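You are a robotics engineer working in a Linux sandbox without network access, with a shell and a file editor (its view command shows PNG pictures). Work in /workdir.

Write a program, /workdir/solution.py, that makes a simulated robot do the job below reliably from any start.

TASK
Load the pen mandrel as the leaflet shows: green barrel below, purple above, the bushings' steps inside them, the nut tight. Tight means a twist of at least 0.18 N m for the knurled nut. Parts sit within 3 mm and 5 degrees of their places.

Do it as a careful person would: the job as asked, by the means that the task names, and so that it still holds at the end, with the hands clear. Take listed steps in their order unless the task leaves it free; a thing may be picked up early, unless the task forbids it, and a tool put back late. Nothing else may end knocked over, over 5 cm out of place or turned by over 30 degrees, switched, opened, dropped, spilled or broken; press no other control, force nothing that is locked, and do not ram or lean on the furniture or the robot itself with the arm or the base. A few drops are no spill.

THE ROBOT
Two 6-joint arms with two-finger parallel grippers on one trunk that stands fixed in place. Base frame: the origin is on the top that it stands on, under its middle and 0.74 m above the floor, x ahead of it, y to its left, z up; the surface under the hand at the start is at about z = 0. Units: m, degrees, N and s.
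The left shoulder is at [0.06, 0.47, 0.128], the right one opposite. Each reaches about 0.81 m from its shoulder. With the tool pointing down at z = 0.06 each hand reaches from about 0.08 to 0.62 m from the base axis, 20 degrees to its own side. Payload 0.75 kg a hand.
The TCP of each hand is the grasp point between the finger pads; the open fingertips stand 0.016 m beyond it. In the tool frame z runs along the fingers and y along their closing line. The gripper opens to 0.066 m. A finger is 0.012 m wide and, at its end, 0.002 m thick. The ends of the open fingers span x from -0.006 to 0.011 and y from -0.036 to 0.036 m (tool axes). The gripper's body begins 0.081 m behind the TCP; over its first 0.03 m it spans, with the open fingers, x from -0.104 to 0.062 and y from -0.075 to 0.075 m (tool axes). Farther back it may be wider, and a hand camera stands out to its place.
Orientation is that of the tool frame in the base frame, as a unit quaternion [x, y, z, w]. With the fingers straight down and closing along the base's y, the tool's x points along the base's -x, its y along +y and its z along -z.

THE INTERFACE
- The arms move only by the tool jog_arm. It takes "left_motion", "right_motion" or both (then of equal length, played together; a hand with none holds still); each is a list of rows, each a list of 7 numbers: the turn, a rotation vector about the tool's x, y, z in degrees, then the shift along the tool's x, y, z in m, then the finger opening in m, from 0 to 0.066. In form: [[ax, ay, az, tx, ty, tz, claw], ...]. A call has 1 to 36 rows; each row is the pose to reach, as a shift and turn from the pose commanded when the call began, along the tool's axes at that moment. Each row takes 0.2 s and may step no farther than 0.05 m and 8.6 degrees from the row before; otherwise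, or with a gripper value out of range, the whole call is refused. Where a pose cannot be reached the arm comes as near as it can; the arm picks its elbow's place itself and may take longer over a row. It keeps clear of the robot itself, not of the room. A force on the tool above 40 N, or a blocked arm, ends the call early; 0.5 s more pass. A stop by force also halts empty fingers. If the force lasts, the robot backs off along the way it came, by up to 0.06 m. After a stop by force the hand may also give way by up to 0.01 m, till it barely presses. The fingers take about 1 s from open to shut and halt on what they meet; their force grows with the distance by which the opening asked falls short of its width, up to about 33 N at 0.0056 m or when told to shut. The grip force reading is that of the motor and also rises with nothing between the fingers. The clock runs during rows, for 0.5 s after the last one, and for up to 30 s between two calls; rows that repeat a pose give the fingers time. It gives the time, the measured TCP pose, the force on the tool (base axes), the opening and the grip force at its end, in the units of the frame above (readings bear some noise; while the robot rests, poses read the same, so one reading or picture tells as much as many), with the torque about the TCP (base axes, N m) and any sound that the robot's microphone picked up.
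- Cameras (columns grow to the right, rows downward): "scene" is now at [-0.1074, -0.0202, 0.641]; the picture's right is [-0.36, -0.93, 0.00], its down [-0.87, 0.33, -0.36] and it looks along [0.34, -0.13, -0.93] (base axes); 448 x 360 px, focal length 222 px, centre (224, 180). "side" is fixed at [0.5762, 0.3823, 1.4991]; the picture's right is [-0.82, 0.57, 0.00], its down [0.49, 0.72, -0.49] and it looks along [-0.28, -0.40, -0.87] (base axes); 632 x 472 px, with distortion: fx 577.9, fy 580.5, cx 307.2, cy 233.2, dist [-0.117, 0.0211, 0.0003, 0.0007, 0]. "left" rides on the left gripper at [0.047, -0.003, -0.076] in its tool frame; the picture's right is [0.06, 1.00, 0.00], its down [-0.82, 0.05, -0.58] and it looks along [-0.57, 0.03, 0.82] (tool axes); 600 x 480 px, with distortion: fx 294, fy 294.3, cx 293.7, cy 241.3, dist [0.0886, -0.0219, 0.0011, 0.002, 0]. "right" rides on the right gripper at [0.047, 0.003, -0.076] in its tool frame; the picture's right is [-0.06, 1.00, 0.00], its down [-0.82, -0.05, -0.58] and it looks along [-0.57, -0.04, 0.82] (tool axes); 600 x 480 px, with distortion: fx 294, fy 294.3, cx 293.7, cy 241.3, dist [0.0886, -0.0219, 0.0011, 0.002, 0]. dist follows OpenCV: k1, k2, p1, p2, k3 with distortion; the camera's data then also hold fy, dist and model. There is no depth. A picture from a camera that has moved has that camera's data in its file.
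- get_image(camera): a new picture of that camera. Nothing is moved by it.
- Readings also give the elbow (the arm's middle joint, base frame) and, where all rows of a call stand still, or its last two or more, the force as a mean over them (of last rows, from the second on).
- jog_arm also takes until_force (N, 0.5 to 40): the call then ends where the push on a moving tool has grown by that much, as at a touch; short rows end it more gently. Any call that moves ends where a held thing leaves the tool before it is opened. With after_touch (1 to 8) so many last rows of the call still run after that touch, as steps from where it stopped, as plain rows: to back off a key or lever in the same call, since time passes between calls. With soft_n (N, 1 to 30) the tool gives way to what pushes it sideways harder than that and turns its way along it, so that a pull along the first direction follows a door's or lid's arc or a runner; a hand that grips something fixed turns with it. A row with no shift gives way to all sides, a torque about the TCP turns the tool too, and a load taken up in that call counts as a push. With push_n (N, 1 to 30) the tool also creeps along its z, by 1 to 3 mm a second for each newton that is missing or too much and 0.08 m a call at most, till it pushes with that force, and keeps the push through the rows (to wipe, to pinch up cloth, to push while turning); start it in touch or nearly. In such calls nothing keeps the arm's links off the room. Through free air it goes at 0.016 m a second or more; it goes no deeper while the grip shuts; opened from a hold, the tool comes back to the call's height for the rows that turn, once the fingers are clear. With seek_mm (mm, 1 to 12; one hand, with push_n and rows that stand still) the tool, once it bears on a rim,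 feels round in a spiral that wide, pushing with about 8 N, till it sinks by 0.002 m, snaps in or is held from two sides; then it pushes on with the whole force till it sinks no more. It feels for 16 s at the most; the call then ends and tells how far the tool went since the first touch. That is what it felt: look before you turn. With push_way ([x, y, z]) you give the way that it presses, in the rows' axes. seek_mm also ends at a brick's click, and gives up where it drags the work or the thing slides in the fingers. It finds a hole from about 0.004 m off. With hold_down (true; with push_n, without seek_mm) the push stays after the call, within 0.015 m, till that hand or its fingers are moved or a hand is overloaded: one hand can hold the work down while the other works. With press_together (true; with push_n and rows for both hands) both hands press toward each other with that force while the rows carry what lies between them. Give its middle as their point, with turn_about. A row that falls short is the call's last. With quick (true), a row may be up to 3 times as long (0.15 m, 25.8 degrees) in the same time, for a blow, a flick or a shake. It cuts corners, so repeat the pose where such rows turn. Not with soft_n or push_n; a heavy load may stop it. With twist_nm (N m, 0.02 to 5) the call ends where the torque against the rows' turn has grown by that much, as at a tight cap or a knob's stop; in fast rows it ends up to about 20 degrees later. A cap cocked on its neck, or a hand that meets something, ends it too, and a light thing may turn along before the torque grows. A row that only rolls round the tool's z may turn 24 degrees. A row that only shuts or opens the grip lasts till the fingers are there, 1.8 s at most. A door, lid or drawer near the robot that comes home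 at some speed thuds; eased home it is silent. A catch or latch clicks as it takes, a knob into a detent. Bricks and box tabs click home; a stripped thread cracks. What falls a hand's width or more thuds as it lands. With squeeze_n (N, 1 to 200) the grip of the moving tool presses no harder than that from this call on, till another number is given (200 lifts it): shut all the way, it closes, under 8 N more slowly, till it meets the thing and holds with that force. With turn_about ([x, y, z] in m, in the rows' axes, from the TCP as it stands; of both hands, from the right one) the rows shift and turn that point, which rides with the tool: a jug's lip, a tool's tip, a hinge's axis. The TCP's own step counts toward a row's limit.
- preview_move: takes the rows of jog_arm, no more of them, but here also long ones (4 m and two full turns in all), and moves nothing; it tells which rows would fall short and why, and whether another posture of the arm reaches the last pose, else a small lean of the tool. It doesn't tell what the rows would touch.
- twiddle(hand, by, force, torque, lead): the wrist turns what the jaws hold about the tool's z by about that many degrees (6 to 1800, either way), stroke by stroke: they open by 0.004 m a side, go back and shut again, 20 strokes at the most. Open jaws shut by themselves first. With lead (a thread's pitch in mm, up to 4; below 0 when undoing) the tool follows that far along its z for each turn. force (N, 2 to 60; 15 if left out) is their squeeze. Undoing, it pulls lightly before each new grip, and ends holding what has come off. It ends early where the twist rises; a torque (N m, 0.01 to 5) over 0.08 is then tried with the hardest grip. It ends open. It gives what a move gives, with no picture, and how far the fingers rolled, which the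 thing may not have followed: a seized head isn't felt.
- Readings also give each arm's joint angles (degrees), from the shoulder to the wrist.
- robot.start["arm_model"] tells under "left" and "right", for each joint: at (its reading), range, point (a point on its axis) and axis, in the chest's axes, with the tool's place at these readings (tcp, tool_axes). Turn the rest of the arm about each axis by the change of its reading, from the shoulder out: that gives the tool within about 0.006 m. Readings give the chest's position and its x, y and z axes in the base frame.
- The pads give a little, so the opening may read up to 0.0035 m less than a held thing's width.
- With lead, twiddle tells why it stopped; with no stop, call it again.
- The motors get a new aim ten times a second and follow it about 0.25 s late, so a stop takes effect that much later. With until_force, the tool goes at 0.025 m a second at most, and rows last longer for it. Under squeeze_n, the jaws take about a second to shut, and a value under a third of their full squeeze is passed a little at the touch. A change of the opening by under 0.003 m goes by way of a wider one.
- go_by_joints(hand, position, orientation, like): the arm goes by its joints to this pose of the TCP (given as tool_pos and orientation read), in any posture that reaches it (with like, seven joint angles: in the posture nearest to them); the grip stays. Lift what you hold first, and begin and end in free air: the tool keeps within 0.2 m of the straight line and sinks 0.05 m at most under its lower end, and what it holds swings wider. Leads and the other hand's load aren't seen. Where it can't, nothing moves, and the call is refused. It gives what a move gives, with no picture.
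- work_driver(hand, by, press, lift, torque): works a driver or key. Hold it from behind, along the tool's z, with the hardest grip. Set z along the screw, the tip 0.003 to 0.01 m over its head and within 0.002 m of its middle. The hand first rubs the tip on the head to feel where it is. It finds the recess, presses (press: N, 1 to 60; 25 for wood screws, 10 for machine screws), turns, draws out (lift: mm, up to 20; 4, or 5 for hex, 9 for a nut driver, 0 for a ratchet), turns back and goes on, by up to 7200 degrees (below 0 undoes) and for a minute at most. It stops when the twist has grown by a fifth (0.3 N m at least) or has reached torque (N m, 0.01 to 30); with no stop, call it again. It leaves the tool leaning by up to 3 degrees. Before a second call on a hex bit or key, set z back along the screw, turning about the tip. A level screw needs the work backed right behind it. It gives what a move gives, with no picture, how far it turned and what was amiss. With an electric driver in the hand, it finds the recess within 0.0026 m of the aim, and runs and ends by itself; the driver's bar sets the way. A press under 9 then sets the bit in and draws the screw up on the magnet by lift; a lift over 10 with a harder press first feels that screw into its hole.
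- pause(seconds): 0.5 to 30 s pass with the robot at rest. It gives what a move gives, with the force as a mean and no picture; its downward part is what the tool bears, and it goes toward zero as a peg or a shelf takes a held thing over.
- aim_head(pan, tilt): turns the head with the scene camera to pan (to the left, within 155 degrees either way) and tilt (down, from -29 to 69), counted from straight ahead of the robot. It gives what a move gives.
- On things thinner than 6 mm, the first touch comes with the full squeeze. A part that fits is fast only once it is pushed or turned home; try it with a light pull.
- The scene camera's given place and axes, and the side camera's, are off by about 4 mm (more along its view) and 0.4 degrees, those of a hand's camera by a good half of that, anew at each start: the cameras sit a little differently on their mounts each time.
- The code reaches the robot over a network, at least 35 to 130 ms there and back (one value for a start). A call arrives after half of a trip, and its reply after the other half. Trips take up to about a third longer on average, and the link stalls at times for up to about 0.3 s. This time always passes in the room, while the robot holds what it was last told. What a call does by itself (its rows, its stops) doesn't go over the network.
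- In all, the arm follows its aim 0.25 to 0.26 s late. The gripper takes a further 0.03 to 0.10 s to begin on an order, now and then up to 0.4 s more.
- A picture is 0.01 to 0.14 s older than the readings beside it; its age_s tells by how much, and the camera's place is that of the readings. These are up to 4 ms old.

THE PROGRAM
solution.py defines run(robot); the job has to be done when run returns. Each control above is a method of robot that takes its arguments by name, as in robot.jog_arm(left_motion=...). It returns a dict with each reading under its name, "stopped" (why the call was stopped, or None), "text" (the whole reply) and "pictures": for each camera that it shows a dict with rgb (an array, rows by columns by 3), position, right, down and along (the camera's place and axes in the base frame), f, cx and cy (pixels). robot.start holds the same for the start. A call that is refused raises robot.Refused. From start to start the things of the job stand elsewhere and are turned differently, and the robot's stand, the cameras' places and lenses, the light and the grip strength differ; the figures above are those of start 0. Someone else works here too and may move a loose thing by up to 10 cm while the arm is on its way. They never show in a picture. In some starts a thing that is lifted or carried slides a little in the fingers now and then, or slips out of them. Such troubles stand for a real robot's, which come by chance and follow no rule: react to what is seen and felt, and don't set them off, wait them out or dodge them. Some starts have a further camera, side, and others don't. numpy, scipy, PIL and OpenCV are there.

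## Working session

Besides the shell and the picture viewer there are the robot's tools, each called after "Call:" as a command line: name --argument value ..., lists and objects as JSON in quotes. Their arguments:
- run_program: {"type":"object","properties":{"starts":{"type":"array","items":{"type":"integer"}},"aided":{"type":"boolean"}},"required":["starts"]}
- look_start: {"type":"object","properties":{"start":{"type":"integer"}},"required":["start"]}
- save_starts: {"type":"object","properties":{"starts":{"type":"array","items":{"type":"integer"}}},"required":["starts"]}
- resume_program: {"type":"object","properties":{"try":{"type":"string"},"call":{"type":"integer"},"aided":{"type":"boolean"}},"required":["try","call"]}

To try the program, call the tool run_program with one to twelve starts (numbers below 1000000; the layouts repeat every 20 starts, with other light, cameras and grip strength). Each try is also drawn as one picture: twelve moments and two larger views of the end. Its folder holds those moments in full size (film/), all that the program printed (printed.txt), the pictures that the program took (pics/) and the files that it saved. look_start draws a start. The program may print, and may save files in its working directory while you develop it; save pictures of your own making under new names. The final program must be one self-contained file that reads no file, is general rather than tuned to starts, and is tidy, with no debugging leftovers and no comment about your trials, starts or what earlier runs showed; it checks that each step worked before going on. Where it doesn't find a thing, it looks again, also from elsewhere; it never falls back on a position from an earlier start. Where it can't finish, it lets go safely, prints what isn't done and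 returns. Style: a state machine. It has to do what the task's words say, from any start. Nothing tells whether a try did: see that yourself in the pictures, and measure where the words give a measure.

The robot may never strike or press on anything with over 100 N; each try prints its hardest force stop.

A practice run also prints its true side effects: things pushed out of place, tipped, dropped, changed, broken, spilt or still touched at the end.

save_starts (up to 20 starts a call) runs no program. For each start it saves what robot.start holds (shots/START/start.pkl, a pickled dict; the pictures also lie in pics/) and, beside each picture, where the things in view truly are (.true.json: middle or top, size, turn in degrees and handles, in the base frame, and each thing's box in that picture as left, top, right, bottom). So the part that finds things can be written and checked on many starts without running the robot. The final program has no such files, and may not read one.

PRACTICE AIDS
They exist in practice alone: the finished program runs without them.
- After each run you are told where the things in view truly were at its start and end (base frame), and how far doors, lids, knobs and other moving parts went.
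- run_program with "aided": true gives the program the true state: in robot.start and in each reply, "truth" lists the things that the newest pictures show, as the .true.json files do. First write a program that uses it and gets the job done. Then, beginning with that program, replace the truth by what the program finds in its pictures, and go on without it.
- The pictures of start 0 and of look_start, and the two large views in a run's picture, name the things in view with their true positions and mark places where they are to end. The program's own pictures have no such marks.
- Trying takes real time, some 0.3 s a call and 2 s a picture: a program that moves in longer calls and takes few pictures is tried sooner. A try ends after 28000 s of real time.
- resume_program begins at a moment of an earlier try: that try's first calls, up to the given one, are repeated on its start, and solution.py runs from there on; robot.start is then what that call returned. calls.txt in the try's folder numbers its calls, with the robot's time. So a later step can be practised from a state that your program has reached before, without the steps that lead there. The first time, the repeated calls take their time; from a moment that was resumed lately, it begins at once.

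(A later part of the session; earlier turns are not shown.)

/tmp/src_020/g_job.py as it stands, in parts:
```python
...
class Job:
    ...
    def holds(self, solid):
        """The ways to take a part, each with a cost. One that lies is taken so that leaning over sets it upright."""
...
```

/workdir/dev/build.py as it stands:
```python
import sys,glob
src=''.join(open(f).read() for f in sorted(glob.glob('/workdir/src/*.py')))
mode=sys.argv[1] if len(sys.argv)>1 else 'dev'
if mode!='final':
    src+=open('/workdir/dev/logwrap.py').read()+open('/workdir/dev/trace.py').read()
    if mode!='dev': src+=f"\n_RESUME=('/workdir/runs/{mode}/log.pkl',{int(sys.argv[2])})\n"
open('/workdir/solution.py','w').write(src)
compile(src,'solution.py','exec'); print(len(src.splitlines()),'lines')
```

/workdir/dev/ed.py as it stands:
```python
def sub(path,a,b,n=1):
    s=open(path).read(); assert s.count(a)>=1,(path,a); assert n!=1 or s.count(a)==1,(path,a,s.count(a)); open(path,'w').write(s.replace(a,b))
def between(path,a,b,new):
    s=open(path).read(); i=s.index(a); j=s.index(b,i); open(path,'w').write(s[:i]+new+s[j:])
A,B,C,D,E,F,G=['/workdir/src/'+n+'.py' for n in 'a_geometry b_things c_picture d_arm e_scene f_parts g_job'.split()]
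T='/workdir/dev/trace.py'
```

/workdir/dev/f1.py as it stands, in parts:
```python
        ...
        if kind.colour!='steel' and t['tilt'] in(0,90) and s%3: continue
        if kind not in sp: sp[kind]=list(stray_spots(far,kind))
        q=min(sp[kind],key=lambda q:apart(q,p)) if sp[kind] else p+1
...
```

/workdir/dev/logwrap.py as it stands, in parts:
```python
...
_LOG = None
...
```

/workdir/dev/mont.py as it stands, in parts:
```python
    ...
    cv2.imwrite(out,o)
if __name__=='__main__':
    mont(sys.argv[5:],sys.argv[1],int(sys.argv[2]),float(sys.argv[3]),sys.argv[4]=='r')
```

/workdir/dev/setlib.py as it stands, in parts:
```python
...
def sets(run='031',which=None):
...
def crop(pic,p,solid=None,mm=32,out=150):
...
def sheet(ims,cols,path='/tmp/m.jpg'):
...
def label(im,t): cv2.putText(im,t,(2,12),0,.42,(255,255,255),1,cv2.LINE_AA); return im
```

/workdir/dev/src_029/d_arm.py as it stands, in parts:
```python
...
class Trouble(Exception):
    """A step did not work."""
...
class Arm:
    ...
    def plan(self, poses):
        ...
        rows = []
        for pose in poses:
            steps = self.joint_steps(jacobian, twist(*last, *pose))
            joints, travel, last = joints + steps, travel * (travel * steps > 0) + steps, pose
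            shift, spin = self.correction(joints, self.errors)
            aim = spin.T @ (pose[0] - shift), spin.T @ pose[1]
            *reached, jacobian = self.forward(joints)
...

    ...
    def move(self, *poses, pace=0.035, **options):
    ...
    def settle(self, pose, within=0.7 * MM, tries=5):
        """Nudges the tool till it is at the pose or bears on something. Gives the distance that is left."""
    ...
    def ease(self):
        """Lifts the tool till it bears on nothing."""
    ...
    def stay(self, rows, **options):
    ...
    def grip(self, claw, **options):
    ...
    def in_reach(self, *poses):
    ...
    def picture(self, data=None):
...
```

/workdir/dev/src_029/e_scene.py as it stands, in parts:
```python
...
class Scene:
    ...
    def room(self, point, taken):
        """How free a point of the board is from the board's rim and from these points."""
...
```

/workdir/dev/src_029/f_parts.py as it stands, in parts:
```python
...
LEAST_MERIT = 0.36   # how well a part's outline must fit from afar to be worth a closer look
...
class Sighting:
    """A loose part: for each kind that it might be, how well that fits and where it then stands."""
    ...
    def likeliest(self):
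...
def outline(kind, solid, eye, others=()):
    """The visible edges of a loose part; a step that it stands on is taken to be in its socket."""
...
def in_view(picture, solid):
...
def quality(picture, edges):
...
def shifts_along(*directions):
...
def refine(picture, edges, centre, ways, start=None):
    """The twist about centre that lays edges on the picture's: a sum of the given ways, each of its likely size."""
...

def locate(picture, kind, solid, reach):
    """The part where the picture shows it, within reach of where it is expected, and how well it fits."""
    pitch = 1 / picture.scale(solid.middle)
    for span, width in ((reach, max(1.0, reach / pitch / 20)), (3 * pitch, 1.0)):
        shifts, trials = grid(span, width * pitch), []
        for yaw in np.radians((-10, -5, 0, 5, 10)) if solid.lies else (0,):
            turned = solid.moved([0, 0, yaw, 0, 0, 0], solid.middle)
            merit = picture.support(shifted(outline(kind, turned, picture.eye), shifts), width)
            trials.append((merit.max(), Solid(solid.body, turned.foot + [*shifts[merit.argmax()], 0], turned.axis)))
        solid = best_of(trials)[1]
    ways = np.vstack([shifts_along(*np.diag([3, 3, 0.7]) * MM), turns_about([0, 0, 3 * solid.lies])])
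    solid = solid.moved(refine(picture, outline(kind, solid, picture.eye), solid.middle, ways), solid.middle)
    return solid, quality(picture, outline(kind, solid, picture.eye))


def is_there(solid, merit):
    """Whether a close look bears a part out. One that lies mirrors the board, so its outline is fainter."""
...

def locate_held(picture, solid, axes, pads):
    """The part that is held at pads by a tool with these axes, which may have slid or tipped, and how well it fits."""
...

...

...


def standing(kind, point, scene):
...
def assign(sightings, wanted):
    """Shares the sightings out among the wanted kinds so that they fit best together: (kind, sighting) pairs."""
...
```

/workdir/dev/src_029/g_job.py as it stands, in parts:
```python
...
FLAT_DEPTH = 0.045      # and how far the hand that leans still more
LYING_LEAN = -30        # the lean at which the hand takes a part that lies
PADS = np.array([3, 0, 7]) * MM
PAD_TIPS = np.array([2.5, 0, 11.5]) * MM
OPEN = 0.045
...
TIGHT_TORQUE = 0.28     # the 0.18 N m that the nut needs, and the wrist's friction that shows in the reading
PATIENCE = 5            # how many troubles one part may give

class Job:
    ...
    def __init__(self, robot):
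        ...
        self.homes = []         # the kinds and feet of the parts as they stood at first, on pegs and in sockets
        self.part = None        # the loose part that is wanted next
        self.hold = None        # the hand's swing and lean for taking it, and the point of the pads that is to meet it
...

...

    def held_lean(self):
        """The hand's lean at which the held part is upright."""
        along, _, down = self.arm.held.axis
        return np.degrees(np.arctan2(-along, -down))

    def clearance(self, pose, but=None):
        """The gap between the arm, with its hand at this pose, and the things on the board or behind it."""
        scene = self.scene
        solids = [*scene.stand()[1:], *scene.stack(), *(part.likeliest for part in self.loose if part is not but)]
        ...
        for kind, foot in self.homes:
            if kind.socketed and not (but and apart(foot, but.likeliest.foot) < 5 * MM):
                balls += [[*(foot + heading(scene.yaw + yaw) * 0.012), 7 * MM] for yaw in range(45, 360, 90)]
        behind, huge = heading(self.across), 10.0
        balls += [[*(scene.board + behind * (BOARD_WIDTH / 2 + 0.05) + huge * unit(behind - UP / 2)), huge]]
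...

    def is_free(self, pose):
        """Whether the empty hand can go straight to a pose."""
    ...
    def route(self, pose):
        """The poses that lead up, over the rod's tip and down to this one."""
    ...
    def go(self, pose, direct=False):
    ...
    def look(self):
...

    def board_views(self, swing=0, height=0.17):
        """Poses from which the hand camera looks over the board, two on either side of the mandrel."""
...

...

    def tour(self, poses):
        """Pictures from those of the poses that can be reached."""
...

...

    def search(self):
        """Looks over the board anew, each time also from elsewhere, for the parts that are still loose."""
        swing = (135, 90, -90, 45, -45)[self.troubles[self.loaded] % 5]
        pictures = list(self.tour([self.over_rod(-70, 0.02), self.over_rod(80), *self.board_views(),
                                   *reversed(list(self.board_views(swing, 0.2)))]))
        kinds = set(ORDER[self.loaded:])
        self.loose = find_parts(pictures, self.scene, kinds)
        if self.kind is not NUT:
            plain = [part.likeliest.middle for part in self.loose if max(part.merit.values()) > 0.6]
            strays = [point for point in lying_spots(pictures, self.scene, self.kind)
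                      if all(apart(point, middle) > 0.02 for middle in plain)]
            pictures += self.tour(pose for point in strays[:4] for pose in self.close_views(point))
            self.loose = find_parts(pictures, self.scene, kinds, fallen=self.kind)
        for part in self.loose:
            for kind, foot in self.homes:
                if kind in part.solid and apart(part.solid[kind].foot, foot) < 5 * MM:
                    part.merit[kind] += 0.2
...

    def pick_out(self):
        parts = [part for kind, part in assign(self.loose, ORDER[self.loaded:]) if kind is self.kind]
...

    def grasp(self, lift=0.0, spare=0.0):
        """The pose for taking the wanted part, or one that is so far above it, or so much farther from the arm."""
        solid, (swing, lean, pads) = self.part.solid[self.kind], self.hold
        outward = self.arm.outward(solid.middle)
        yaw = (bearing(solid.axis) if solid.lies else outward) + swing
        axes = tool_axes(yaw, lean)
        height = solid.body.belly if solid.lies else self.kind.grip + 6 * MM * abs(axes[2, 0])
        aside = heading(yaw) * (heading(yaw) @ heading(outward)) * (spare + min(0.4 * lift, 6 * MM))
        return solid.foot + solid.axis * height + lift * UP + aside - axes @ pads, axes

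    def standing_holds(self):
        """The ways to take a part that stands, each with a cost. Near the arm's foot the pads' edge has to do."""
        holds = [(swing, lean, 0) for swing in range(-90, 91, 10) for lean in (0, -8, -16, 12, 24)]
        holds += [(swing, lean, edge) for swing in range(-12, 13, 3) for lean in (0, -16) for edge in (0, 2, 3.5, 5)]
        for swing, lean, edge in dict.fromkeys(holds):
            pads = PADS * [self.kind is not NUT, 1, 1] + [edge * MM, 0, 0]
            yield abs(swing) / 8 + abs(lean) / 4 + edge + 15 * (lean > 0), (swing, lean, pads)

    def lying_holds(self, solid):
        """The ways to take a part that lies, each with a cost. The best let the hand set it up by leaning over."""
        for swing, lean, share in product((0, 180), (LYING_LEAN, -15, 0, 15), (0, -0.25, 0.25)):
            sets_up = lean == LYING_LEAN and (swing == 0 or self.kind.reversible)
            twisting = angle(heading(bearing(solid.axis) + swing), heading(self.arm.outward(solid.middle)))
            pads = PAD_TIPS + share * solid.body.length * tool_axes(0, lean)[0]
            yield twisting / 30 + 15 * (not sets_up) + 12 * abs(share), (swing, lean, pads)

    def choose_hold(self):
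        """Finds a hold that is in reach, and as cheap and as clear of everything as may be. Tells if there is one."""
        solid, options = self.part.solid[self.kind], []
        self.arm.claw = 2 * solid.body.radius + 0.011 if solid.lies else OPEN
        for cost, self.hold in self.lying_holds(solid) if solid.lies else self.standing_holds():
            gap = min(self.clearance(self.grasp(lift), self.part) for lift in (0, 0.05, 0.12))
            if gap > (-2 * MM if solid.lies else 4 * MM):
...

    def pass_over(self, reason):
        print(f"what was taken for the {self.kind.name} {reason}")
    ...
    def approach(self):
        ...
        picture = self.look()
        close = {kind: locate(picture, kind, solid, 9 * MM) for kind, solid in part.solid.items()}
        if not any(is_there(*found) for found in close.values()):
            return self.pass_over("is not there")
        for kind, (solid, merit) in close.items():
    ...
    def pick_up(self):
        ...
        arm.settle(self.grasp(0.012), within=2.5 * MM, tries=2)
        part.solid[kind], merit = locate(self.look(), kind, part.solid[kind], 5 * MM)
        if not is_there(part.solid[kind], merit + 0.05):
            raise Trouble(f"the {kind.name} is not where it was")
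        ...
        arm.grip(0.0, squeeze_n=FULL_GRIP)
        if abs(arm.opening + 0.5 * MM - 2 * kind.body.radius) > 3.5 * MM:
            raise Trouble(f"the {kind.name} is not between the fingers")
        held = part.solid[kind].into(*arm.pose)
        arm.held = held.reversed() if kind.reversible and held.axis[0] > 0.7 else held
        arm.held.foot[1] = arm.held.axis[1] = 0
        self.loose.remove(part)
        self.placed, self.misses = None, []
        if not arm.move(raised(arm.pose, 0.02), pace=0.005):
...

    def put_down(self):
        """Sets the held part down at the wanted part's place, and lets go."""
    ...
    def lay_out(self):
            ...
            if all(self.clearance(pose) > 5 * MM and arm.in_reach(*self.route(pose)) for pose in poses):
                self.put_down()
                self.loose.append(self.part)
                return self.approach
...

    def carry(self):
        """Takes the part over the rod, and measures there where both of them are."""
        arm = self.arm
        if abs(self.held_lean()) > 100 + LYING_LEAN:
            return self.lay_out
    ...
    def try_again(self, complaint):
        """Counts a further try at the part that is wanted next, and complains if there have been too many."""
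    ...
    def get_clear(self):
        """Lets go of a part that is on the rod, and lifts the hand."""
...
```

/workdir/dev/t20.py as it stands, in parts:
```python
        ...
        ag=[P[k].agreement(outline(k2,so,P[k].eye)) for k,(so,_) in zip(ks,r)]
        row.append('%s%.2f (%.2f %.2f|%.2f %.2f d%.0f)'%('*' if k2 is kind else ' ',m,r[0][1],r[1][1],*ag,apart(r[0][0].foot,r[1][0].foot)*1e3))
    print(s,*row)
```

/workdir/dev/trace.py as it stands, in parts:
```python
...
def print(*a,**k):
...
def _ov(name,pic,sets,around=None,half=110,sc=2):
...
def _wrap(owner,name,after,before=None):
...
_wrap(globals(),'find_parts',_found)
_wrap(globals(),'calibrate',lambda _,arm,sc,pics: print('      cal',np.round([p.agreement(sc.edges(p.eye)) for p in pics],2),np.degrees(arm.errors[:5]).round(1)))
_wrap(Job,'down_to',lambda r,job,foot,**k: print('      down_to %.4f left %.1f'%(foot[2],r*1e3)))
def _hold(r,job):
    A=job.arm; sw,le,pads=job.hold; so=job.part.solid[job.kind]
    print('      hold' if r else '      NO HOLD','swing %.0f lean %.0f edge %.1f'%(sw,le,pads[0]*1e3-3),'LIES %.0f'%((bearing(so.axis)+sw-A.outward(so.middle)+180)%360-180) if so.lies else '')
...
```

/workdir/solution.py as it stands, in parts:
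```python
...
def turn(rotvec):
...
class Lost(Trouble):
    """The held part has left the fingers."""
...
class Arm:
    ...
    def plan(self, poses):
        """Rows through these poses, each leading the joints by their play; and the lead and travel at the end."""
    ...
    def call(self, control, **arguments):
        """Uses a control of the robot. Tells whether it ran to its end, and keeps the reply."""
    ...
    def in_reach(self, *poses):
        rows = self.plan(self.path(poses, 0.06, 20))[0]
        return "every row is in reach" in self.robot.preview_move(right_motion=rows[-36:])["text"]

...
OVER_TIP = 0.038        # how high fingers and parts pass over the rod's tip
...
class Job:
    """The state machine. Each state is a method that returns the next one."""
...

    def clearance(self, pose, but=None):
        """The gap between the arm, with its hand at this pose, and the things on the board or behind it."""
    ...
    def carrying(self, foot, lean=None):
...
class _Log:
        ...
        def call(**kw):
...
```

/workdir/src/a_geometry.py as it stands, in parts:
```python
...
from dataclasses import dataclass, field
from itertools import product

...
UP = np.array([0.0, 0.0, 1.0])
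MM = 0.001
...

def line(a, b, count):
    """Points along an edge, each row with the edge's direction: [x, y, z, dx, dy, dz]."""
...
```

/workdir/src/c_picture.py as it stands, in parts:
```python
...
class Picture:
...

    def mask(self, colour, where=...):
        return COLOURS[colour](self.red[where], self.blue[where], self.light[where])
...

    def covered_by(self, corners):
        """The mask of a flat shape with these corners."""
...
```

```bash
cd /workdir/dev && python - <<'E'
from ed import *
between(C,'    def mask(self','    def covered_by','''    def mask(self, colour):
        return COLOURS[colour](self.red, self.blue, self.light)

    def share(self, mask, points):
        """For each set of points, the share of those in view that lie in a mask."""
        pixels = self.project(points)
        index, shown = np.clip(np.round(pixels), 0, self.size - 1).astype(int), self.shows(pixels)
        return (mask[index[..., 1], index[..., 0]] & shown).sum(axis=-1) / np.maximum(shown.sum(axis=-1), 20)

''')
sub(F,'return picture.share(kind.colour, points)','return picture.share(picture.mask(kind.colour), points)')
sub(F,'''def stray_spots(pictures, kind):''','''def off_mat(picture, colour, scene):
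    """The mask of a colour, without the mat, whose grey is nearly that of some parts."""
    return picture.mask(colour) & ~(picture.mask("mat") & picture.covered_by(scene.mat_corners()))


def stray_spots(pictures, kind, scene):''')
sub(F,'''        for pixel, area in patches(picture, picture.mask(kind.colour) & ~picture.mask("mat")):''','''        grey = off_mat(picture, "steel", scene)
        for pixel, area in patches(picture, off_mat(picture, kind.colour, scene)):''')
sub(F,'picture.share("steel", ray[0] + ring)','picture.share(grey, ray[0] + ring)')
sub(F,'def view_of(picture, kind, solid, others)','def view_of(picture, mask, solid, others)')
sub(F,'picture.share(kind.colour, solid.middle + hull','picture.share(mask, solid.middle + hull')
sub(F,'''    if len(pictures) < 2:
        return 0.0, standing(kind, point, scene)
''','''    masks, others = [off_mat(picture, kind.colour, scene) for picture in pictures], scene.stand() + scene.stack()
    if not pictures:
        return 0.0, standing(kind, point, scene)
''')
sub(F,'view_of(picture, kind, solid, scene.stand() + scene.stack()) for picture in pictures','view_of(picture, mask, solid, others) for picture, mask in zip(pictures, masks)')
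sub('f1.py','stray_spots(far,kind)','stray_spots(far,kind,sc)')
E
cat > f3.py <<'E'
from setlib import *
ims=[]
for s,sc,far,parts,d in sets(which=[208,212,216]):
    for i,(kind,t,p,V) in enumerate(parts):
        if (s,i) not in [(208,4),(212,0),(216,0)]: continue
        P=sorted([x for x in far+list(V.values()) if x.shows(x.project(p))],key=lambda x:np.linalg.norm(x.eye-p))[:4]
        M=[off_mat(x,'steel',sc) for x in P]
        R=sorted([(np.mean([view_of(x,m,tilted(kind,p,y,90),[])[0] for x,m in zip(P,M)]),y) for y in range(0,360,5)])[::-1]
        print(s,np.round(R[:6],2).tolist()); y=R[0][1]
        for x,m in zip(P,M):
            me,ray=view_of(x,m,tilted(kind,p,y,90),[]); so=tilted(kind,x.eye+ray*np.linalg.norm(p-x.eye),y,90)
            ims.append(label(crop(x,p,so,28,180),'%.2f %.2f'%(me,x.support(so.edges(x.eye))))); x.rgb=np.dstack([m*255]*3).astype(np.uint8); ims.append(crop(x,p,so,28,180))
sheet(ims,8)
E
python f3.py
```

```text
208 [[0.37, 125.0], [0.36, 120.0], [0.36, 130.0], [0.35, 220.0], [0.35, 305.0], [0.34, 115.0]]
212 [[0.37, 35.0], [0.36, 220.0], [0.36, 215.0], [0.36, 40.0], [0.34, 30.0], [0.34, 210.0]]
216 [[0.4, 150.0], [0.39, 155.0], [0.39, 160.0], [0.38, 145.0], [0.36, 330.0], [0.36, 335.0]]
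```

View /tmp/m.jpg

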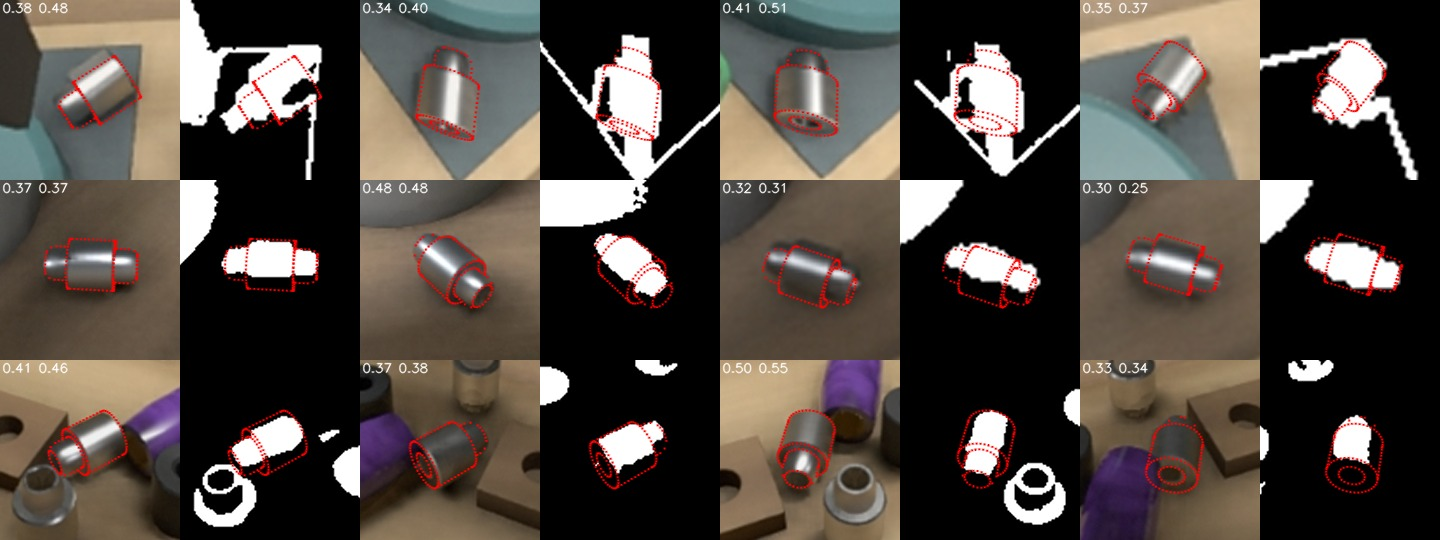

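```bash
cd /workdir/dev && python - <<'E'
from ed import *
sub(F,'0.03 * (tilt % 90 == 0)','0.08 * (tilt % 90 == 0)')
between(F,'def locate(picture','def locate_held(','''def locate(picture, kind, solid, reach):
    """The standing part where the picture shows it, within reach of where it is expected, and how well it fits."""
    pitch = 1 / picture.scale(solid.middle)
    for span, width in ((reach, max(1.0, reach / pitch / 20)), (3 * pitch, 1.0)):
        shifts = grid(span, width * pitch)
        merit = picture.support(shifted(outline(kind, solid, picture.eye), shifts), width)
        solid = Solid(solid.body, solid.foot + [*shifts[merit.argmax()], 0], solid.axis)
    ways = shifts_along(*np.diag([3, 3, 0.7]) * MM)
    solid = solid.moved(refine(picture, outline(kind, solid, picture.eye), solid.middle, ways), solid.middle)
    return solid, quality(picture, outline(kind, solid, picture.eye))


''')
sub(F,'''def weigh_fallen(''','''def locate_fallen(picture, kind, solid, scene):
    """The fallen part where the picture shows it, and how well it fits, allowing for its fainter outline."""
    merit, ray = view_of(picture, off_mat(picture, kind.colour, scene), solid, ())
    middle = picture.eye + ray * (solid.middle[2] - picture.eye[2]) / ray[2]
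    return Solid(solid.body, solid.foot + middle - solid.middle, solid.axis), merit + 0.18


def weigh_fallen(''')

sub(G,'''LYING_LEAN = -30        # the lean at which the hand takes a part that lies
''','''LEANS = (-32, -16, 0, 14, 27, 40)   # the leans that the hand can take near the ground
''')
sub(G,'PATIENCE = 5 ','PATIENCE = 8 ')
between(G,'''    def held_lean(self):''','''    def clearance(''','''    def held_lean(self):
        return upright_lean(self.arm.held.axis)

    def can_thread(self, axis):
        """Whether the wanted part can be set on the rod, if it is held with this axis in the tool's frame."""
        return abs(axis[1]) < 0.5 and -25 < upright_lean(axis) < (25 if self.kind is NUT else 70)

''')
sub(A,'''def line(a, b, count):''','''def upright_lean(axis):
    """The tool's lean at which an axis, given in the tool's frame, points up."""
    return np.degrees(np.arctan2(-axis[0], -axis[2]))


def line(a, b, count):''')
sub(G,'''            if kind.socketed and not (but and apart(foot, but.likeliest.foot) < 5 * MM):
                balls += [[*(foot + heading(scene.yaw + yaw) * 0.012), 7 * MM] for yaw in range(45, 360, 90)]
''','''            if not (but and apart(foot, but.likeliest.foot) < 5 * MM):
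                socket = [[*(foot + heading(scene.yaw + yaw) * 0.012), 7 * MM] for yaw in range(45, 360, 90)]
                balls += socket if kind.socketed else [[*(foot + 5 * MM * UP), kind.body.bore]]
''')
between(G,'''    def board_views(self''','''    def tour(self''','''    def board_views(self):
        """Poses from which the hand camera looks over the board, two on either side of the mandrel."""
        for along in (0.19, 0.12, -0.12, -0.19):
            point = self.scene.board + heading(self.across + 90) * along - heading(self.across) * 0.005
            yield at_height(point, 0.17), tool_axes(self.across)

    def table_views(self):
        """Poses from which the hand camera looks over all that is in reach; they differ from search to search."""
        for radius, lean, step in ((0.16, -8, 44), (0.27, 0, -28), (0.36, 8, 22)):
            for yaw in np.arange(-80, 100, abs(step))[::np.sign(step)] + 7 * (self.troubles[self.loaded] % 3):
                yield at_height(self.arm.shoulder + heading(yaw) * radius, 0.3), tool_axes(yaw, lean)

    def close_views(self, point):
        """Poses from which the hand camera looks at a point from several sides, from as near as there is room."""
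        for swing in (-110, -55, 0, 55, 110):
            yaw = self.arm.outward(point) + swing
            poses = [(point + height * UP - back * heading(yaw), tool_axes(yaw, lean)) for height, back, lean in
                     ((0.07, 0, 0), (0.07, 0.03, 15), (0.08, -0.02, -18), (0.13, 0.04, 0), (0.13, 0.08, 15))]
            yield from islice(filter(self.can_visit, poses), 1)

    def can_visit(self, pose):
        return self.clearance(pose) > 0.01 and self.arm.in_reach(*self.route(pose))

''')
sub(G,'''        for pose in poses:
            if self.clearance(pose) > 0.01 and self.arm.in_reach(*self.route(pose)):
                self.go(pose, direct=self.is_free(pose))
                yield self.look()
''','''        for pose in filter(self.can_visit, poses):
            self.go(pose, direct=self.is_free(pose))
            yield self.look()

    def inspect(self, point):
        """Looks from close by whether the wanted part rests at a point, and how. Gives how well it fits."""
        self.pictures += self.tour(self.close_views(point))
        merit, solid = weigh_fallen(self.pictures, self.kind, point, self.scene)
        if merit > LEAST_MERIT:
            self.loose.append(Sighting({self.kind: merit}, {self.kind: solid}))
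        return merit

    def sight_part(self, picture, kind, reach):
        """The wanted part, taken to be of this kind, where the picture shows it, and how well it fits."""
        solid = self.part.solid[kind]
        return locate(picture, kind, solid, reach) if solid.upright else locate_fallen(picture, kind, solid, self.scene)
''')
sub(A,'from itertools import product','from itertools import islice, product')
sub(G,'''        self.part = None        # the loose''','''        self.pictures = []      # the pictures of the last search
        self.bare = []          # the places of the table that it showed to be bare, the barest first
        self.part = None        # the loose''')
between(G,'    def search(self):','    def pick_out(','''    def search(self):
        """Looks over the board and the table for parts of the wanted kind, wherever and however they rest."""
        scene, kind, shoulder = self.scene, self.kind, self.arm.shoulder
        self.loose = [part for other, part in assign(self.loose, ORDER[self.loaded:]) if other is not kind]
        self.pictures = list(self.tour([*self.table_views(), *self.board_views()]))
        self.bare = bare_places(self.pictures, scene, shoulder)
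        known = [scene.foot, *(part.likeliest.middle for part in self.loose)]
        points = [point for point in stray_spots(self.pictures, kind, scene)
                  if 0.11 < apart(point, shoulder) < 0.6 and min(apart(point, other) for other in known) > 0.012]
        rated = [weigh_fallen(self.pictures, kind, point, scene) for point in points[:8]]
        for merit, solid in sorted(rated, key=lambda trial: -trial[0])[:3]:
            if merit > LEAST_MERIT and all(apart(solid.middle, part.likeliest.middle) > 0.012 for part in self.loose):
                self.inspect(solid.middle)
        return self.choose

''')
open(F,'a').write('''

def bare_places(pictures, scene, shoulder):
    """Places of the table at a handy distance from the arm with nothing but wood round them, the barest first."""
    masks, found = [picture.mask("wood") for picture in pictures], []
    for yaw in range(-80, 81, 10):
        place = at_height(shoulder + heading(yaw) * 0.33, 0)
        points = np.array([place + [*shift, 0] for shift in grid(0.1, 0.01)])
        shares = [picture.share(mask, points) for picture, mask in zip(pictures, masks)
                  if picture.shows(picture.project(place))]
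        if shares and min(shares) > 0.9 and not any(map(scene.ground, points)):
            found.append((min(shares), place))
    return [place for _, place in sorted(found, key=lambda item: -item[0])]
''')
between(G,'    def grasp(self','    def standing_holds(','''    def grasp(self, lift=0.0, spare=0.0):
        """The pose for taking the wanted part, or one that is so far above it, or so much farther from the arm."""
        solid, (swing, lean, pads) = self.part.solid[self.kind], self.hold
        outward = self.arm.outward(solid.middle)
        yaw = (bearing(solid.axis) if solid.lies else outward) + swing
        axes = tool_axes(yaw, lean)
        height = self.kind.grip + 6 * MM * abs(axes[2, 0]) if solid.upright else solid.body.belly
        point = solid.middle if self.by_its_ends() else solid.foot + solid.axis * height
        aside = heading(yaw) * (heading(yaw) @ heading(outward)) * (spare + min(0.4 * lift, 6 * MM))
        return point + lift * UP + aside - axes @ pads, axes

    def by_its_ends(self):
        return self.part.solid[self.kind].lies and abs(self.hold[0]) == 90

    def width(self):
        """How wide the wanted part is between the fingers."""
        return self.kind.body.length if self.by_its_ends() else 2 * self.kind.body.radius

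    def as_held(self, pose):
        """The wanted part in the frame of a tool that shuts on it at this pose."""
        held = self.part.solid[self.kind].into(*pose)
        held = held.reversed() if self.kind.reversible and not self.can_thread(held.axis) else held
        held.axis[1] = round(held.axis[1])
        held.foot[1] -= held.middle[1]
        return Solid(held.body, held.foot, unit(held.axis))

    def set_hold(self, hold):
        self.hold = hold
        at_home = any(apart(foot, self.part.solid[self.kind].top) < 5 * MM for _, foot in self.homes)
        self.arm.claw = max(OPEN * at_home, self.width() + 0.011)

''')
between(G,'    def lying_holds(','    def pass_over(','''    def holds(self, solid):
        """All ways to take a part, each with a cost. One that lies is taken across its axis or by its ends."""
        if solid.upright:
            yield from self.standing_holds()
        swings = range(-180, 180, 20 if not solid.lies else 90 if abs(solid.axis[2]) < 0.2 else 180)
        start = (bearing(solid.axis) - self.arm.outward(solid.middle)) * solid.lies
        for swing, lean in product(swings, LEANS):
            for share in (0, -0.2, 0.2) if solid.lies and swing % 180 == 0 else (0,):
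                pads = (PADS if solid.upright else PAD_TIPS) + share * solid.body.length * tool_axes(0, lean)[0]
                twisting = angle(heading(start + swing), heading(0))
                yield 30 + twisting / 30 + abs(lean) / 12 + 15 * abs(share), (swing, lean, pads)

    def choose_hold(self):
        """Finds a hold that is in reach, and as cheap and as clear of everything as may be. Tells if there is one."""
        solid, options = self.part.solid[self.kind], []
        for cost, hold in self.holds(solid):
            self.set_hold(hold)
            gaps = [self.clearance(self.grasp(lift), self.part) for lift in (0, 0.05, 0.12)]
            if gaps[0] > -2 * MM and min(gaps[1:]) > 4 * MM:
                cost += max(0.0, 15 - min(gaps) / MM) + 4 * max(0.0, 4 - gaps[0] / MM)
                cost += 20 * self.misses.count(hold[:2]) + 10 * (not self.can_thread(self.as_held(self.grasp()).axis))
                options.append((cost, hold))
        for margin in (3 * MM, 0.0):
            for _, hold in sorted(options, key=lambda option: option[0]):
                self.set_hold(hold)
                position, axes = self.grasp()
                if self.arm.in_reach(*self.route((position - heading(self.arm.outward(position)) * margin, axes))):
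                    return True
        return False

''')
sub(G,'''        close = {kind: locate(picture, kind, solid, 9 * MM) for kind, solid in part.solid.items()}
        if not any(is_there(*found) for found in close.values()):
''','''        close = {kind: self.sight_part(picture, kind, 9 * MM) for kind in part.solid}
        if max(merit for _, merit in close.values()) < 0.45:
''')
sub(G,'''locate(self.look(), kind, part.solid[kind], 5 * MM)
        if not is_there(part.solid[kind], merit + 0.05):''','''self.sight_part(self.look(), kind, 5 * MM)
        if merit < 0.4:''')
sub(G,'abs(arm.opening + 0.5 * MM - 2 * kind.body.radius)','abs(arm.opening + 0.5 * MM - self.width())')
between(G,'        held = part.solid[kind].into(*arm.pose)','        self.loose.remove(part)\n        self.placed','        arm.held = self.as_held(arm.pose)\n')
between(G,'    def put_down(self','    def carry(self','''    def put_down(self, pose):
        """Lowers the held part till the hand is at this pose or the part bears on something, and lets go."""
        arm = self.arm
        self.go(raised(pose, 0.05))
        arm.move(raised(pose, 0.012), pace=0.008)
        arm.settle(raised(pose, 0.012), within=2 * MM, tries=2)
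        arm.move(pose, pace=0.003, until_force=15)
        arm.ease()
        arm.held = None
        arm.grip(self.width() + 0.011)

    def lay_out(self):
        """Puts a part that is held the wrong way on the bare table, turned as far toward upright as it will stay."""
        arm, held = self.arm, self.arm.held
        self.try_again(f"the {self.kind.name} cannot be set up")

        def outcome(lean):
            tilt = angle(tool_axes(0, lean) @ held.axis, UP)
            tilt = min(tilt, 180 - tilt) if self.kind.reversible else tilt
            rests = ((0, 25 if self.kind is NUT else 4), (90, 25), (180, 4))
            return min((abs(tilt - rest) > slack, rest, round(abs(tilt - rest)), abs(lean)) for rest, slack in rests)

        lean = min(range(LEANS[0], LEANS[-1] + 1), key=outcome)
        for place in self.bare or bare_places(list(self.tour(self.table_views())), self.scene, arm.shoulder):
            axes = tool_axes(arm.outward(place) + 30, lean)
            solid = held.out_of(place, axes)
            pose = place - solid.lowest * UP, axes
            if self.clearance(pose) > 0.04 and self.can_visit(pose):
                self.put_down(pose)
                self.pictures = []
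                self.inspect(solid.middle - solid.lowest * UP)
                return self.choose
        raise Trouble(f"there is no room to turn the {self.kind.name}")

''')
sub(G,'if abs(self.held_lean()) > 100 + LYING_LEAN:','if not self.can_thread(arm.held.axis):')
sub(G,'''            self.put_down()
        self.get_clear()''','''            self.put_down(self.grasp())
        self.get_clear()''')

sub(T,'''_wrap(globals(),'calibrate',''','''def _wf(r,pics,kind,point,scene):
    m,so=r; print('      fallen %.2f'%m,point.round(3),'->',so.middle.round(3),'tilt %.0f yaw %.0f'%(angle(so.axis,UP),bearing(so.axis)))
    P=sorted([p for p in pics if in_view(p,so)],key=lambda p:np.linalg.norm(p.eye-point))
    if P and m>.36: _ov('fallen %.2f'%m,P[0],[so.edges(P[0].eye)],so.middle)
_wrap(globals(),'weigh_fallen',_wf)
def _lf(r,pic,kind,solid,scene):
    print(f'      locate_fallen {r[1]:.2f} by',((r[0].foot-solid.foot)*1e3).round(1)); _ov(f'locf {r[1]:.2f}',pic,[r[0].edges(pic.eye)],r[0].middle)
_wrap(globals(),'locate_fallen',_lf)
_wrap(globals(),'bare_places',lambda r,pics,scene,sh: print('      bare',len(pics),[round(bearing(p-sh)) for p in r]))
def _tp(job):
    w=job.kind.name.split()[-2]; seen={}
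    for n,kw,r in _LOG.calls[-25:]:
        T=[t for t in r.get('truth') or [] if w in t['name'] and 'shirt' not in t['name'] and t['centre'][2]<.058]
        if T: seen=T
    print('      true',[(t['centre'],t.get('tilt')) for t in seen])
_wrap(Job,'inspect',lambda r,job,p:_tp(job))
_wrap(globals(),'calibrate',''')
sub(T,"A=job.arm; sw,le,pads=job.hold; so=job.part.solid[job.kind]","A=job.arm; sw,le,pads=job.hold; so=job.part.solid[job.kind]; print('      gap %.1f'%(1e3*job.clearance(job.grasp(),job.part)),end='')")
E
cat tail_mix.py; python build.py dev
```

```text
import os
_START=int(os.getcwd().split('start')[-1]) if 'start' in os.getcwd() else 0
if _START in (107,109,113,115):

    import os
    _START=int(os.getcwd().split('start')[-1]) if 'start' in os.getcwd() else 0
    _K=[STEP_DOWN,GREEN,STEP_UP,DOUBLE,SPACER,PURPLE][_START%6]
    _O=list(ORDER); _O.remove(_K); ORDER=(_K,*_O)
    _carry=Job.carry; _S=dict(dropped=False,laid=False)
    def _slip(job):
        if _S['dropped']: return _carry(job)
        _S['dropped']=True; A=job.arm; g=np.random.default_rng(_START)
        p=job.scene.board+[.035,.205,0]
        yaw=A.outward(p)+g.uniform(80,125)
        z=next(z for z in np.arange(.04+_K.body.length/2,.2,.005) if job.clearance((at_height(p,z),tool_axes(yaw,-48)))>.012)
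        job.go((at_height(p,.11),tool_axes(yaw))); A.move((at_height(p,z),tool_axes(yaw,-48)))
        print('  TEST drop',job.kind.name,A.position)
        A.held=None; A.grip(OPEN); raise Lost('test: dropped')
    Job.carry=_slip
    _lh=Job.lying_holds
    Job.lying_holds=lambda job,so:[(c+100*(h[1]==LYING_LEAN and not _S['laid']),h) for c,h in _lh(job,so)]
    _pd=Job.put_down
    def _put(job): _pd(job); _S['laid']=True
    Job.put_down=_put
    def _low(job):
        job.get_clear(); job.view_stack(); return job.finish
    Job.lower=_low
    PATIENCE=3

else:

    import os
    _START=int(os.getcwd().split('start')[-1]) if 'start' in os.getcwd() else 0
    _DROP={_START%7,(_START+3)%7}; _LAST=max(_DROP)
    _carry=Job.carry
    def _slip(job):
        if job.loaded not in _DROP: return _carry(job)
        _DROP.remove(job.loaded); A=job.arm
        z=.10+.08*np.random.default_rng(_START*10+job.loaded).random()
        path=A.path(job.route(job.carrying(job.scene.tip+OVER_TIP*UP,0)),.02)
        A.follow([p for p in path[:1+next(i for i,p in enumerate(path) if p[0][2]>z)]])
        print('  TEST drop',job.kind.name,A.position)
        A.held=None; A.grip(OPEN); raise Lost('test: dropped')
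    Job.carry=_slip
    _choose=Job.choose
    Job.choose=lambda job: job.finish if job.loaded>_LAST else _choose(job)
    PATIENCE=3
1941 lines
```

```bash
cd /workdir/dev && python - <<'E'
from ed import *
sub(G,"held.reversed() if self.kind.reversible and not self.can_thread(held.axis) else held","held.reversed() if self.kind.reversible and self.can_thread(-held.axis) else held")
sub(G,"(25 if self.kind is NUT else 70)","(30 if self.kind is NUT else 70)")
between(G,'    def set_hold(','    def standing_holds(','''    def at_home(self):
        solid = self.part.solid[self.kind]
        return solid.upright and any(apart(foot, solid.foot) < 5 * MM for _, foot in self.homes)

    def set_hold(self, hold):
        self.hold = hold
        self.arm.claw = OPEN if self.at_home() else self.width() + 0.011

''')
sub(G,'''            yield from self.standing_holds()
''','''            yield from self.standing_holds()
        if self.at_home() and not self.misses:
            return
''')
sub(G,"if gaps[0] > -2 * MM and min(gaps[1:]) > 4 * MM:","if gaps[0] > (4 if self.at_home() else -2) * MM and min(gaps[1:]) > 4 * MM:")
E
cat > tail_fling.py <<'E'

import os
_START=int(os.getcwd().split('start')[-1]) if 'start' in os.getcwd() else 0
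_G=np.random.default_rng(_START); _DROP=set(_G.permutation(8)[:4].tolist()); _LAST=max(_DROP)
_carry=Job.carry
def _slip(job):
    if job.loaded not in _DROP: return _carry(job)
    _DROP.remove(job.loaded); A=job.arm
    path=A.path(job.route(job.carrying(job.scene.tip+OVER_TIP*UP,0)),.035)
    rows=A.plan(path)[0]; k=int(_G.integers(4,13)); rows=rows[:k+2]
    A.claw=A.opening+.005; A.held=None
    for r in rows[k:]: r[6]=A.claw
    A.call(A.robot.jog_arm,right_motion=rows); A.lag*=0
    raise Lost(f'TEST drop {job.kind.name}')
Job.carry=_slip
_choose=Job.choose
Job.choose=lambda job: job.finish if job.loaded>_LAST else _choose(job)
_rep=Job.report
Job.report=lambda job: print('TEST OK') if job.loaded>_LAST else _rep(job)
PATIENCE=5
E
python build.py dev && cat tail_fling.py >> ../solution.py && cat > off.py <<'E'
from setlib import *
class R:
    Refused=KeyError
    def preview_move(s,**k): return dict(text='every row is in reach')
def offjob(d,sc):
    r=R(); r.start=dict(d['start']); r.start['pictures']={c:dict(p,rgb=cv2.imdecode(p['rgb'],1)) for c,p in d['start']['pictures'].items()}
    j=Job(r); j.scene=sc; j.arm.errors=d['errors']; j.tip=sc.tip
    H=[(.165,-.34),(.165,-.40),(.235,-.37),(.165,0),(.235,-.09),(.165,-.06),(.165,-.12),(.2,-.46)]
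    Rz=turn([0,0,np.radians(sc.yaw-90)])
    j.all=[standing(k,at_height(sc.board,0)+Rz@[x-.2,y+.23,0],sc) for k,(x,y) in zip(ORDER,H)]
    j.homes=[(k,s.foot) for k,s in zip(ORDER,j.all)]
    return j
def stage(j,n):
    j.scene.loaded=n; j.loose=[Sighting({k:.8},{k:s}) for k,s in list(zip(ORDER,j.all))[n+1:]]
if __name__=='__main__':
  for s,sc,far,parts,d in sets(which=[211]):
    j=offjob(d,sc); j.arm.claw=j.arm.WIDE
    print([(round(j.arm.outward(p[0])),round(j.clearance(p),3)) for p in j.table_views()])
    print([round(np.mean([p.share(p.mask('wood'),np.array([[x,y,0] for x in np.arange(.06,.11,.01) for y in np.arange(-.35,-.1,.01)]))]),2) for p in far])
    for kind,t,p,V in parts:
        n=ORDER.index(kind); stage(j,n); j.arm.claw=j.arm.WIDE
        print(t['name'],t['centre'],t['tilt'],[(round(q[0][2]-p[2],2),round(angle(q[1][:,2],-UP))) for q in j.close_views(p)])
        j.part=Sighting({kind:.7},{kind:tilted(kind,p,30,t['tilt'])}); j.loose.append(j.part); t0=time.time()
        print('   ',j.choose_hold(),j.hold,j.clearance(j.grasp(),j.part),time.time()-t0)
E
python off.py
```

```text
1946 lines
[(-80, np.float64(0.115)), (-36, np.float64(0.115)), (8, np.float64(0.115)), (52, np.float64(0.115)), (96, np.float64(0.115)), (88, np.float64(0.106)), (60, np.float64(0.05)), (32, np.float64(0.097)), (4, np.float64(0.083)), (-24, np.float64(0.09)), (-52, np.float64(0.131)), (-80, np.float64(0.131)), (-80, np.float64(0.129)), (-58, np.float64(0.129)), (-36, np.float64(0.069)), (-14, np.float64(0.021)), (8, np.float64(0.019)), (30, np.float64(0.041)), (52, np.float64(0.084)), (74, np.float64(0.096)), (96, np.float64(0.129))]
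[np.float64(0.3), np.float64(1.0), np.float64(0.0), np.float64(0.0), np.float64(0.0), np.float64(0.0), np.float64(1.0), np.float64(1.0), np.float64(1.0), np.float64(1.0)]
double bushing [0.122, -0.055, 0.022] 90 [(np.float64(0.07), 0), (np.float64(0.07), 0), (np.float64(0.07), 0), (np.float64(0.07), 0), (np.float64(0.07), 0)]
    True (-180, -32, array([0.0072, 0.    , 0.0145])) 0.01516578367562656 0.14565062522888184
end bushing [0.2, -0.08, 0.025] 0 [(np.float64(0.07), 0), (np.float64(0.07), 0), (np.float64(0.07), 0), (np.float64(0.07), 0), (np.float64(0.07), 0)]
    True (70, -8, array([0.003, 0.   , 0.007])) 0.010343609259586913 0.7074806690216064
purple pen barrel [0.261, -0.135, 0.024] 90 [(np.float64(0.07), 0), (np.float64(0.07), 0), (np.float64(0.07), 0), (np.float64(0.07), 0), (np.float64(0.07), 0)]
    True (90, -32, array([0.0025, 0.    , 0.0115])) 0.01652231728062008 0.13547897338867188
black spacer [0.139, -0.136, 0.023] 90 [(np.float64(0.07), 15), (np.float64(0.07), 0), (np.float64(0.07), 0), (np.float64(0.07), 0), (np.float64(0.07), 0)]
    True (-180, -32, array([0.0059, 0.    , 0.0136])) 0.015963765061084743 0.13543701171875
black spacer [0.164, -0.34, 0.024] 0 [(np.float64(0.07), 0), (np.float64(0.07), 0), (np.float64(0.07), 15), (np.float64(0.07), 15), (np.float64(0.07), 0)]
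    True (-30, 0, array([0.003, 0.   , 0.007])) 0.010830494702633997 0.40458035469055176
green pen barrel [0.277, -0.371, 0.024] 90 [(np.float64(0.07), 0), (np.float64(0.13), 0), (np.float64(0.07), 15), (np.float64(0.07), 0), (np.float64(0.07), 0)]
    True (0, 27, array([0.0025, 0.    , 0.0115])) 0.01858050271530349 0.13358139991760254
end bushing [0.243, -0.402, 0.022] 90 [(np.float64(0.07), 0), (np.float64(0.13), 0), (np.float64(0.07), 15), (np.float64(0.07), 0), (np.float64(0.07), 0)]
    True (90, 27, array([0.0025, 0.    , 0.0115])) 0.0074629879602490234 0.1402144432067871
knurled nut [0.252, -0.425, 0.023] 180 [(np.float64(0.07), 0), (np.float64(0.07), 0), (np.float64(0.07), 0), (np.float64(0.07), 0), (np.float64(0.07), 0)]
    True (0, 14, array([0.0025, 0.    , 0.0115])) 0.017298482334138686 0.2980763912200928
```

```bash
cd /workdir/dev && python - <<'E'
from ed import *
between(G,'''
        def outcome(lean):''','        for place in self.bare','''        _, lean = self.laying(held.axis)
''')
sub(G,'''    def clearance(self''','''    def laying(self, axis):
        """For a part held with this axis: the least tilt at which it can be left to rest, and the lean for that."""
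        options = []
        for lean in range(LEANS[0], LEANS[-1] + 1, 2):
            tilt = angle(tool_axes(0, lean) @ axis, UP)
            for rest, slack in ((0, 25 if self.kind is NUT else 4), (90, 25), (180, 4)):
                options.append((abs(tilt - rest) > slack, rest, round(abs(tilt - rest)), abs(lean), lean))
        _, rest, *_, lean = min(options)
        return rest, lean

    def clearance(self''')
between(G,'''                cost += max(0.0, 15 - min(gaps)''','''        for margin in (3 * MM''','''                axis = self.as_held(self.grasp()).axis
                crowding = max(0.0, 15 - min(gaps) / MM) + 4 * max(0.0, 4 - gaps[0] / MM)
                detour = 0 if self.can_thread(axis) else 4 + self.laying(axis)[0] / 9
                options.append((cost + crowding + detour + 20 * self.misses.count(hold[:2]), hold))
''')
E
python build.py dev && cat tail_fling.py >> ../solution.py && python off.py | grep True
```

```text
1950 lines
    True (-180, -32, array([0.0072, 0.    , 0.0145])) 0.01516578367562656 0.18881654739379883
    True (70, -8, array([0.003, 0.   , 0.007])) 0.010343609259586913 0.7697067260742188
    True (90, -32, array([0.0025, 0.    , 0.0115])) 0.01652231728062008 0.15115809440612793
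    True (-180, -32, array([0.0059, 0.    , 0.0136])) 0.015963765061084743 0.1778402328491211
    True (-30, 0, array([0.003, 0.   , 0.007])) 0.010830494702633997 0.4237241744995117
    True (-180, -32, array([0.0025, 0.    , 0.0115])) 0.010359500224333684 0.1767277717590332
    True (90, 27, array([0.0025, 0.    , 0.0115])) 0.0074629879602490234 0.14316940307617188
    True (0, 40, array([0.0025, 0.    , 0.0115])) 0.016261466499481576 0.3719191551208496
```

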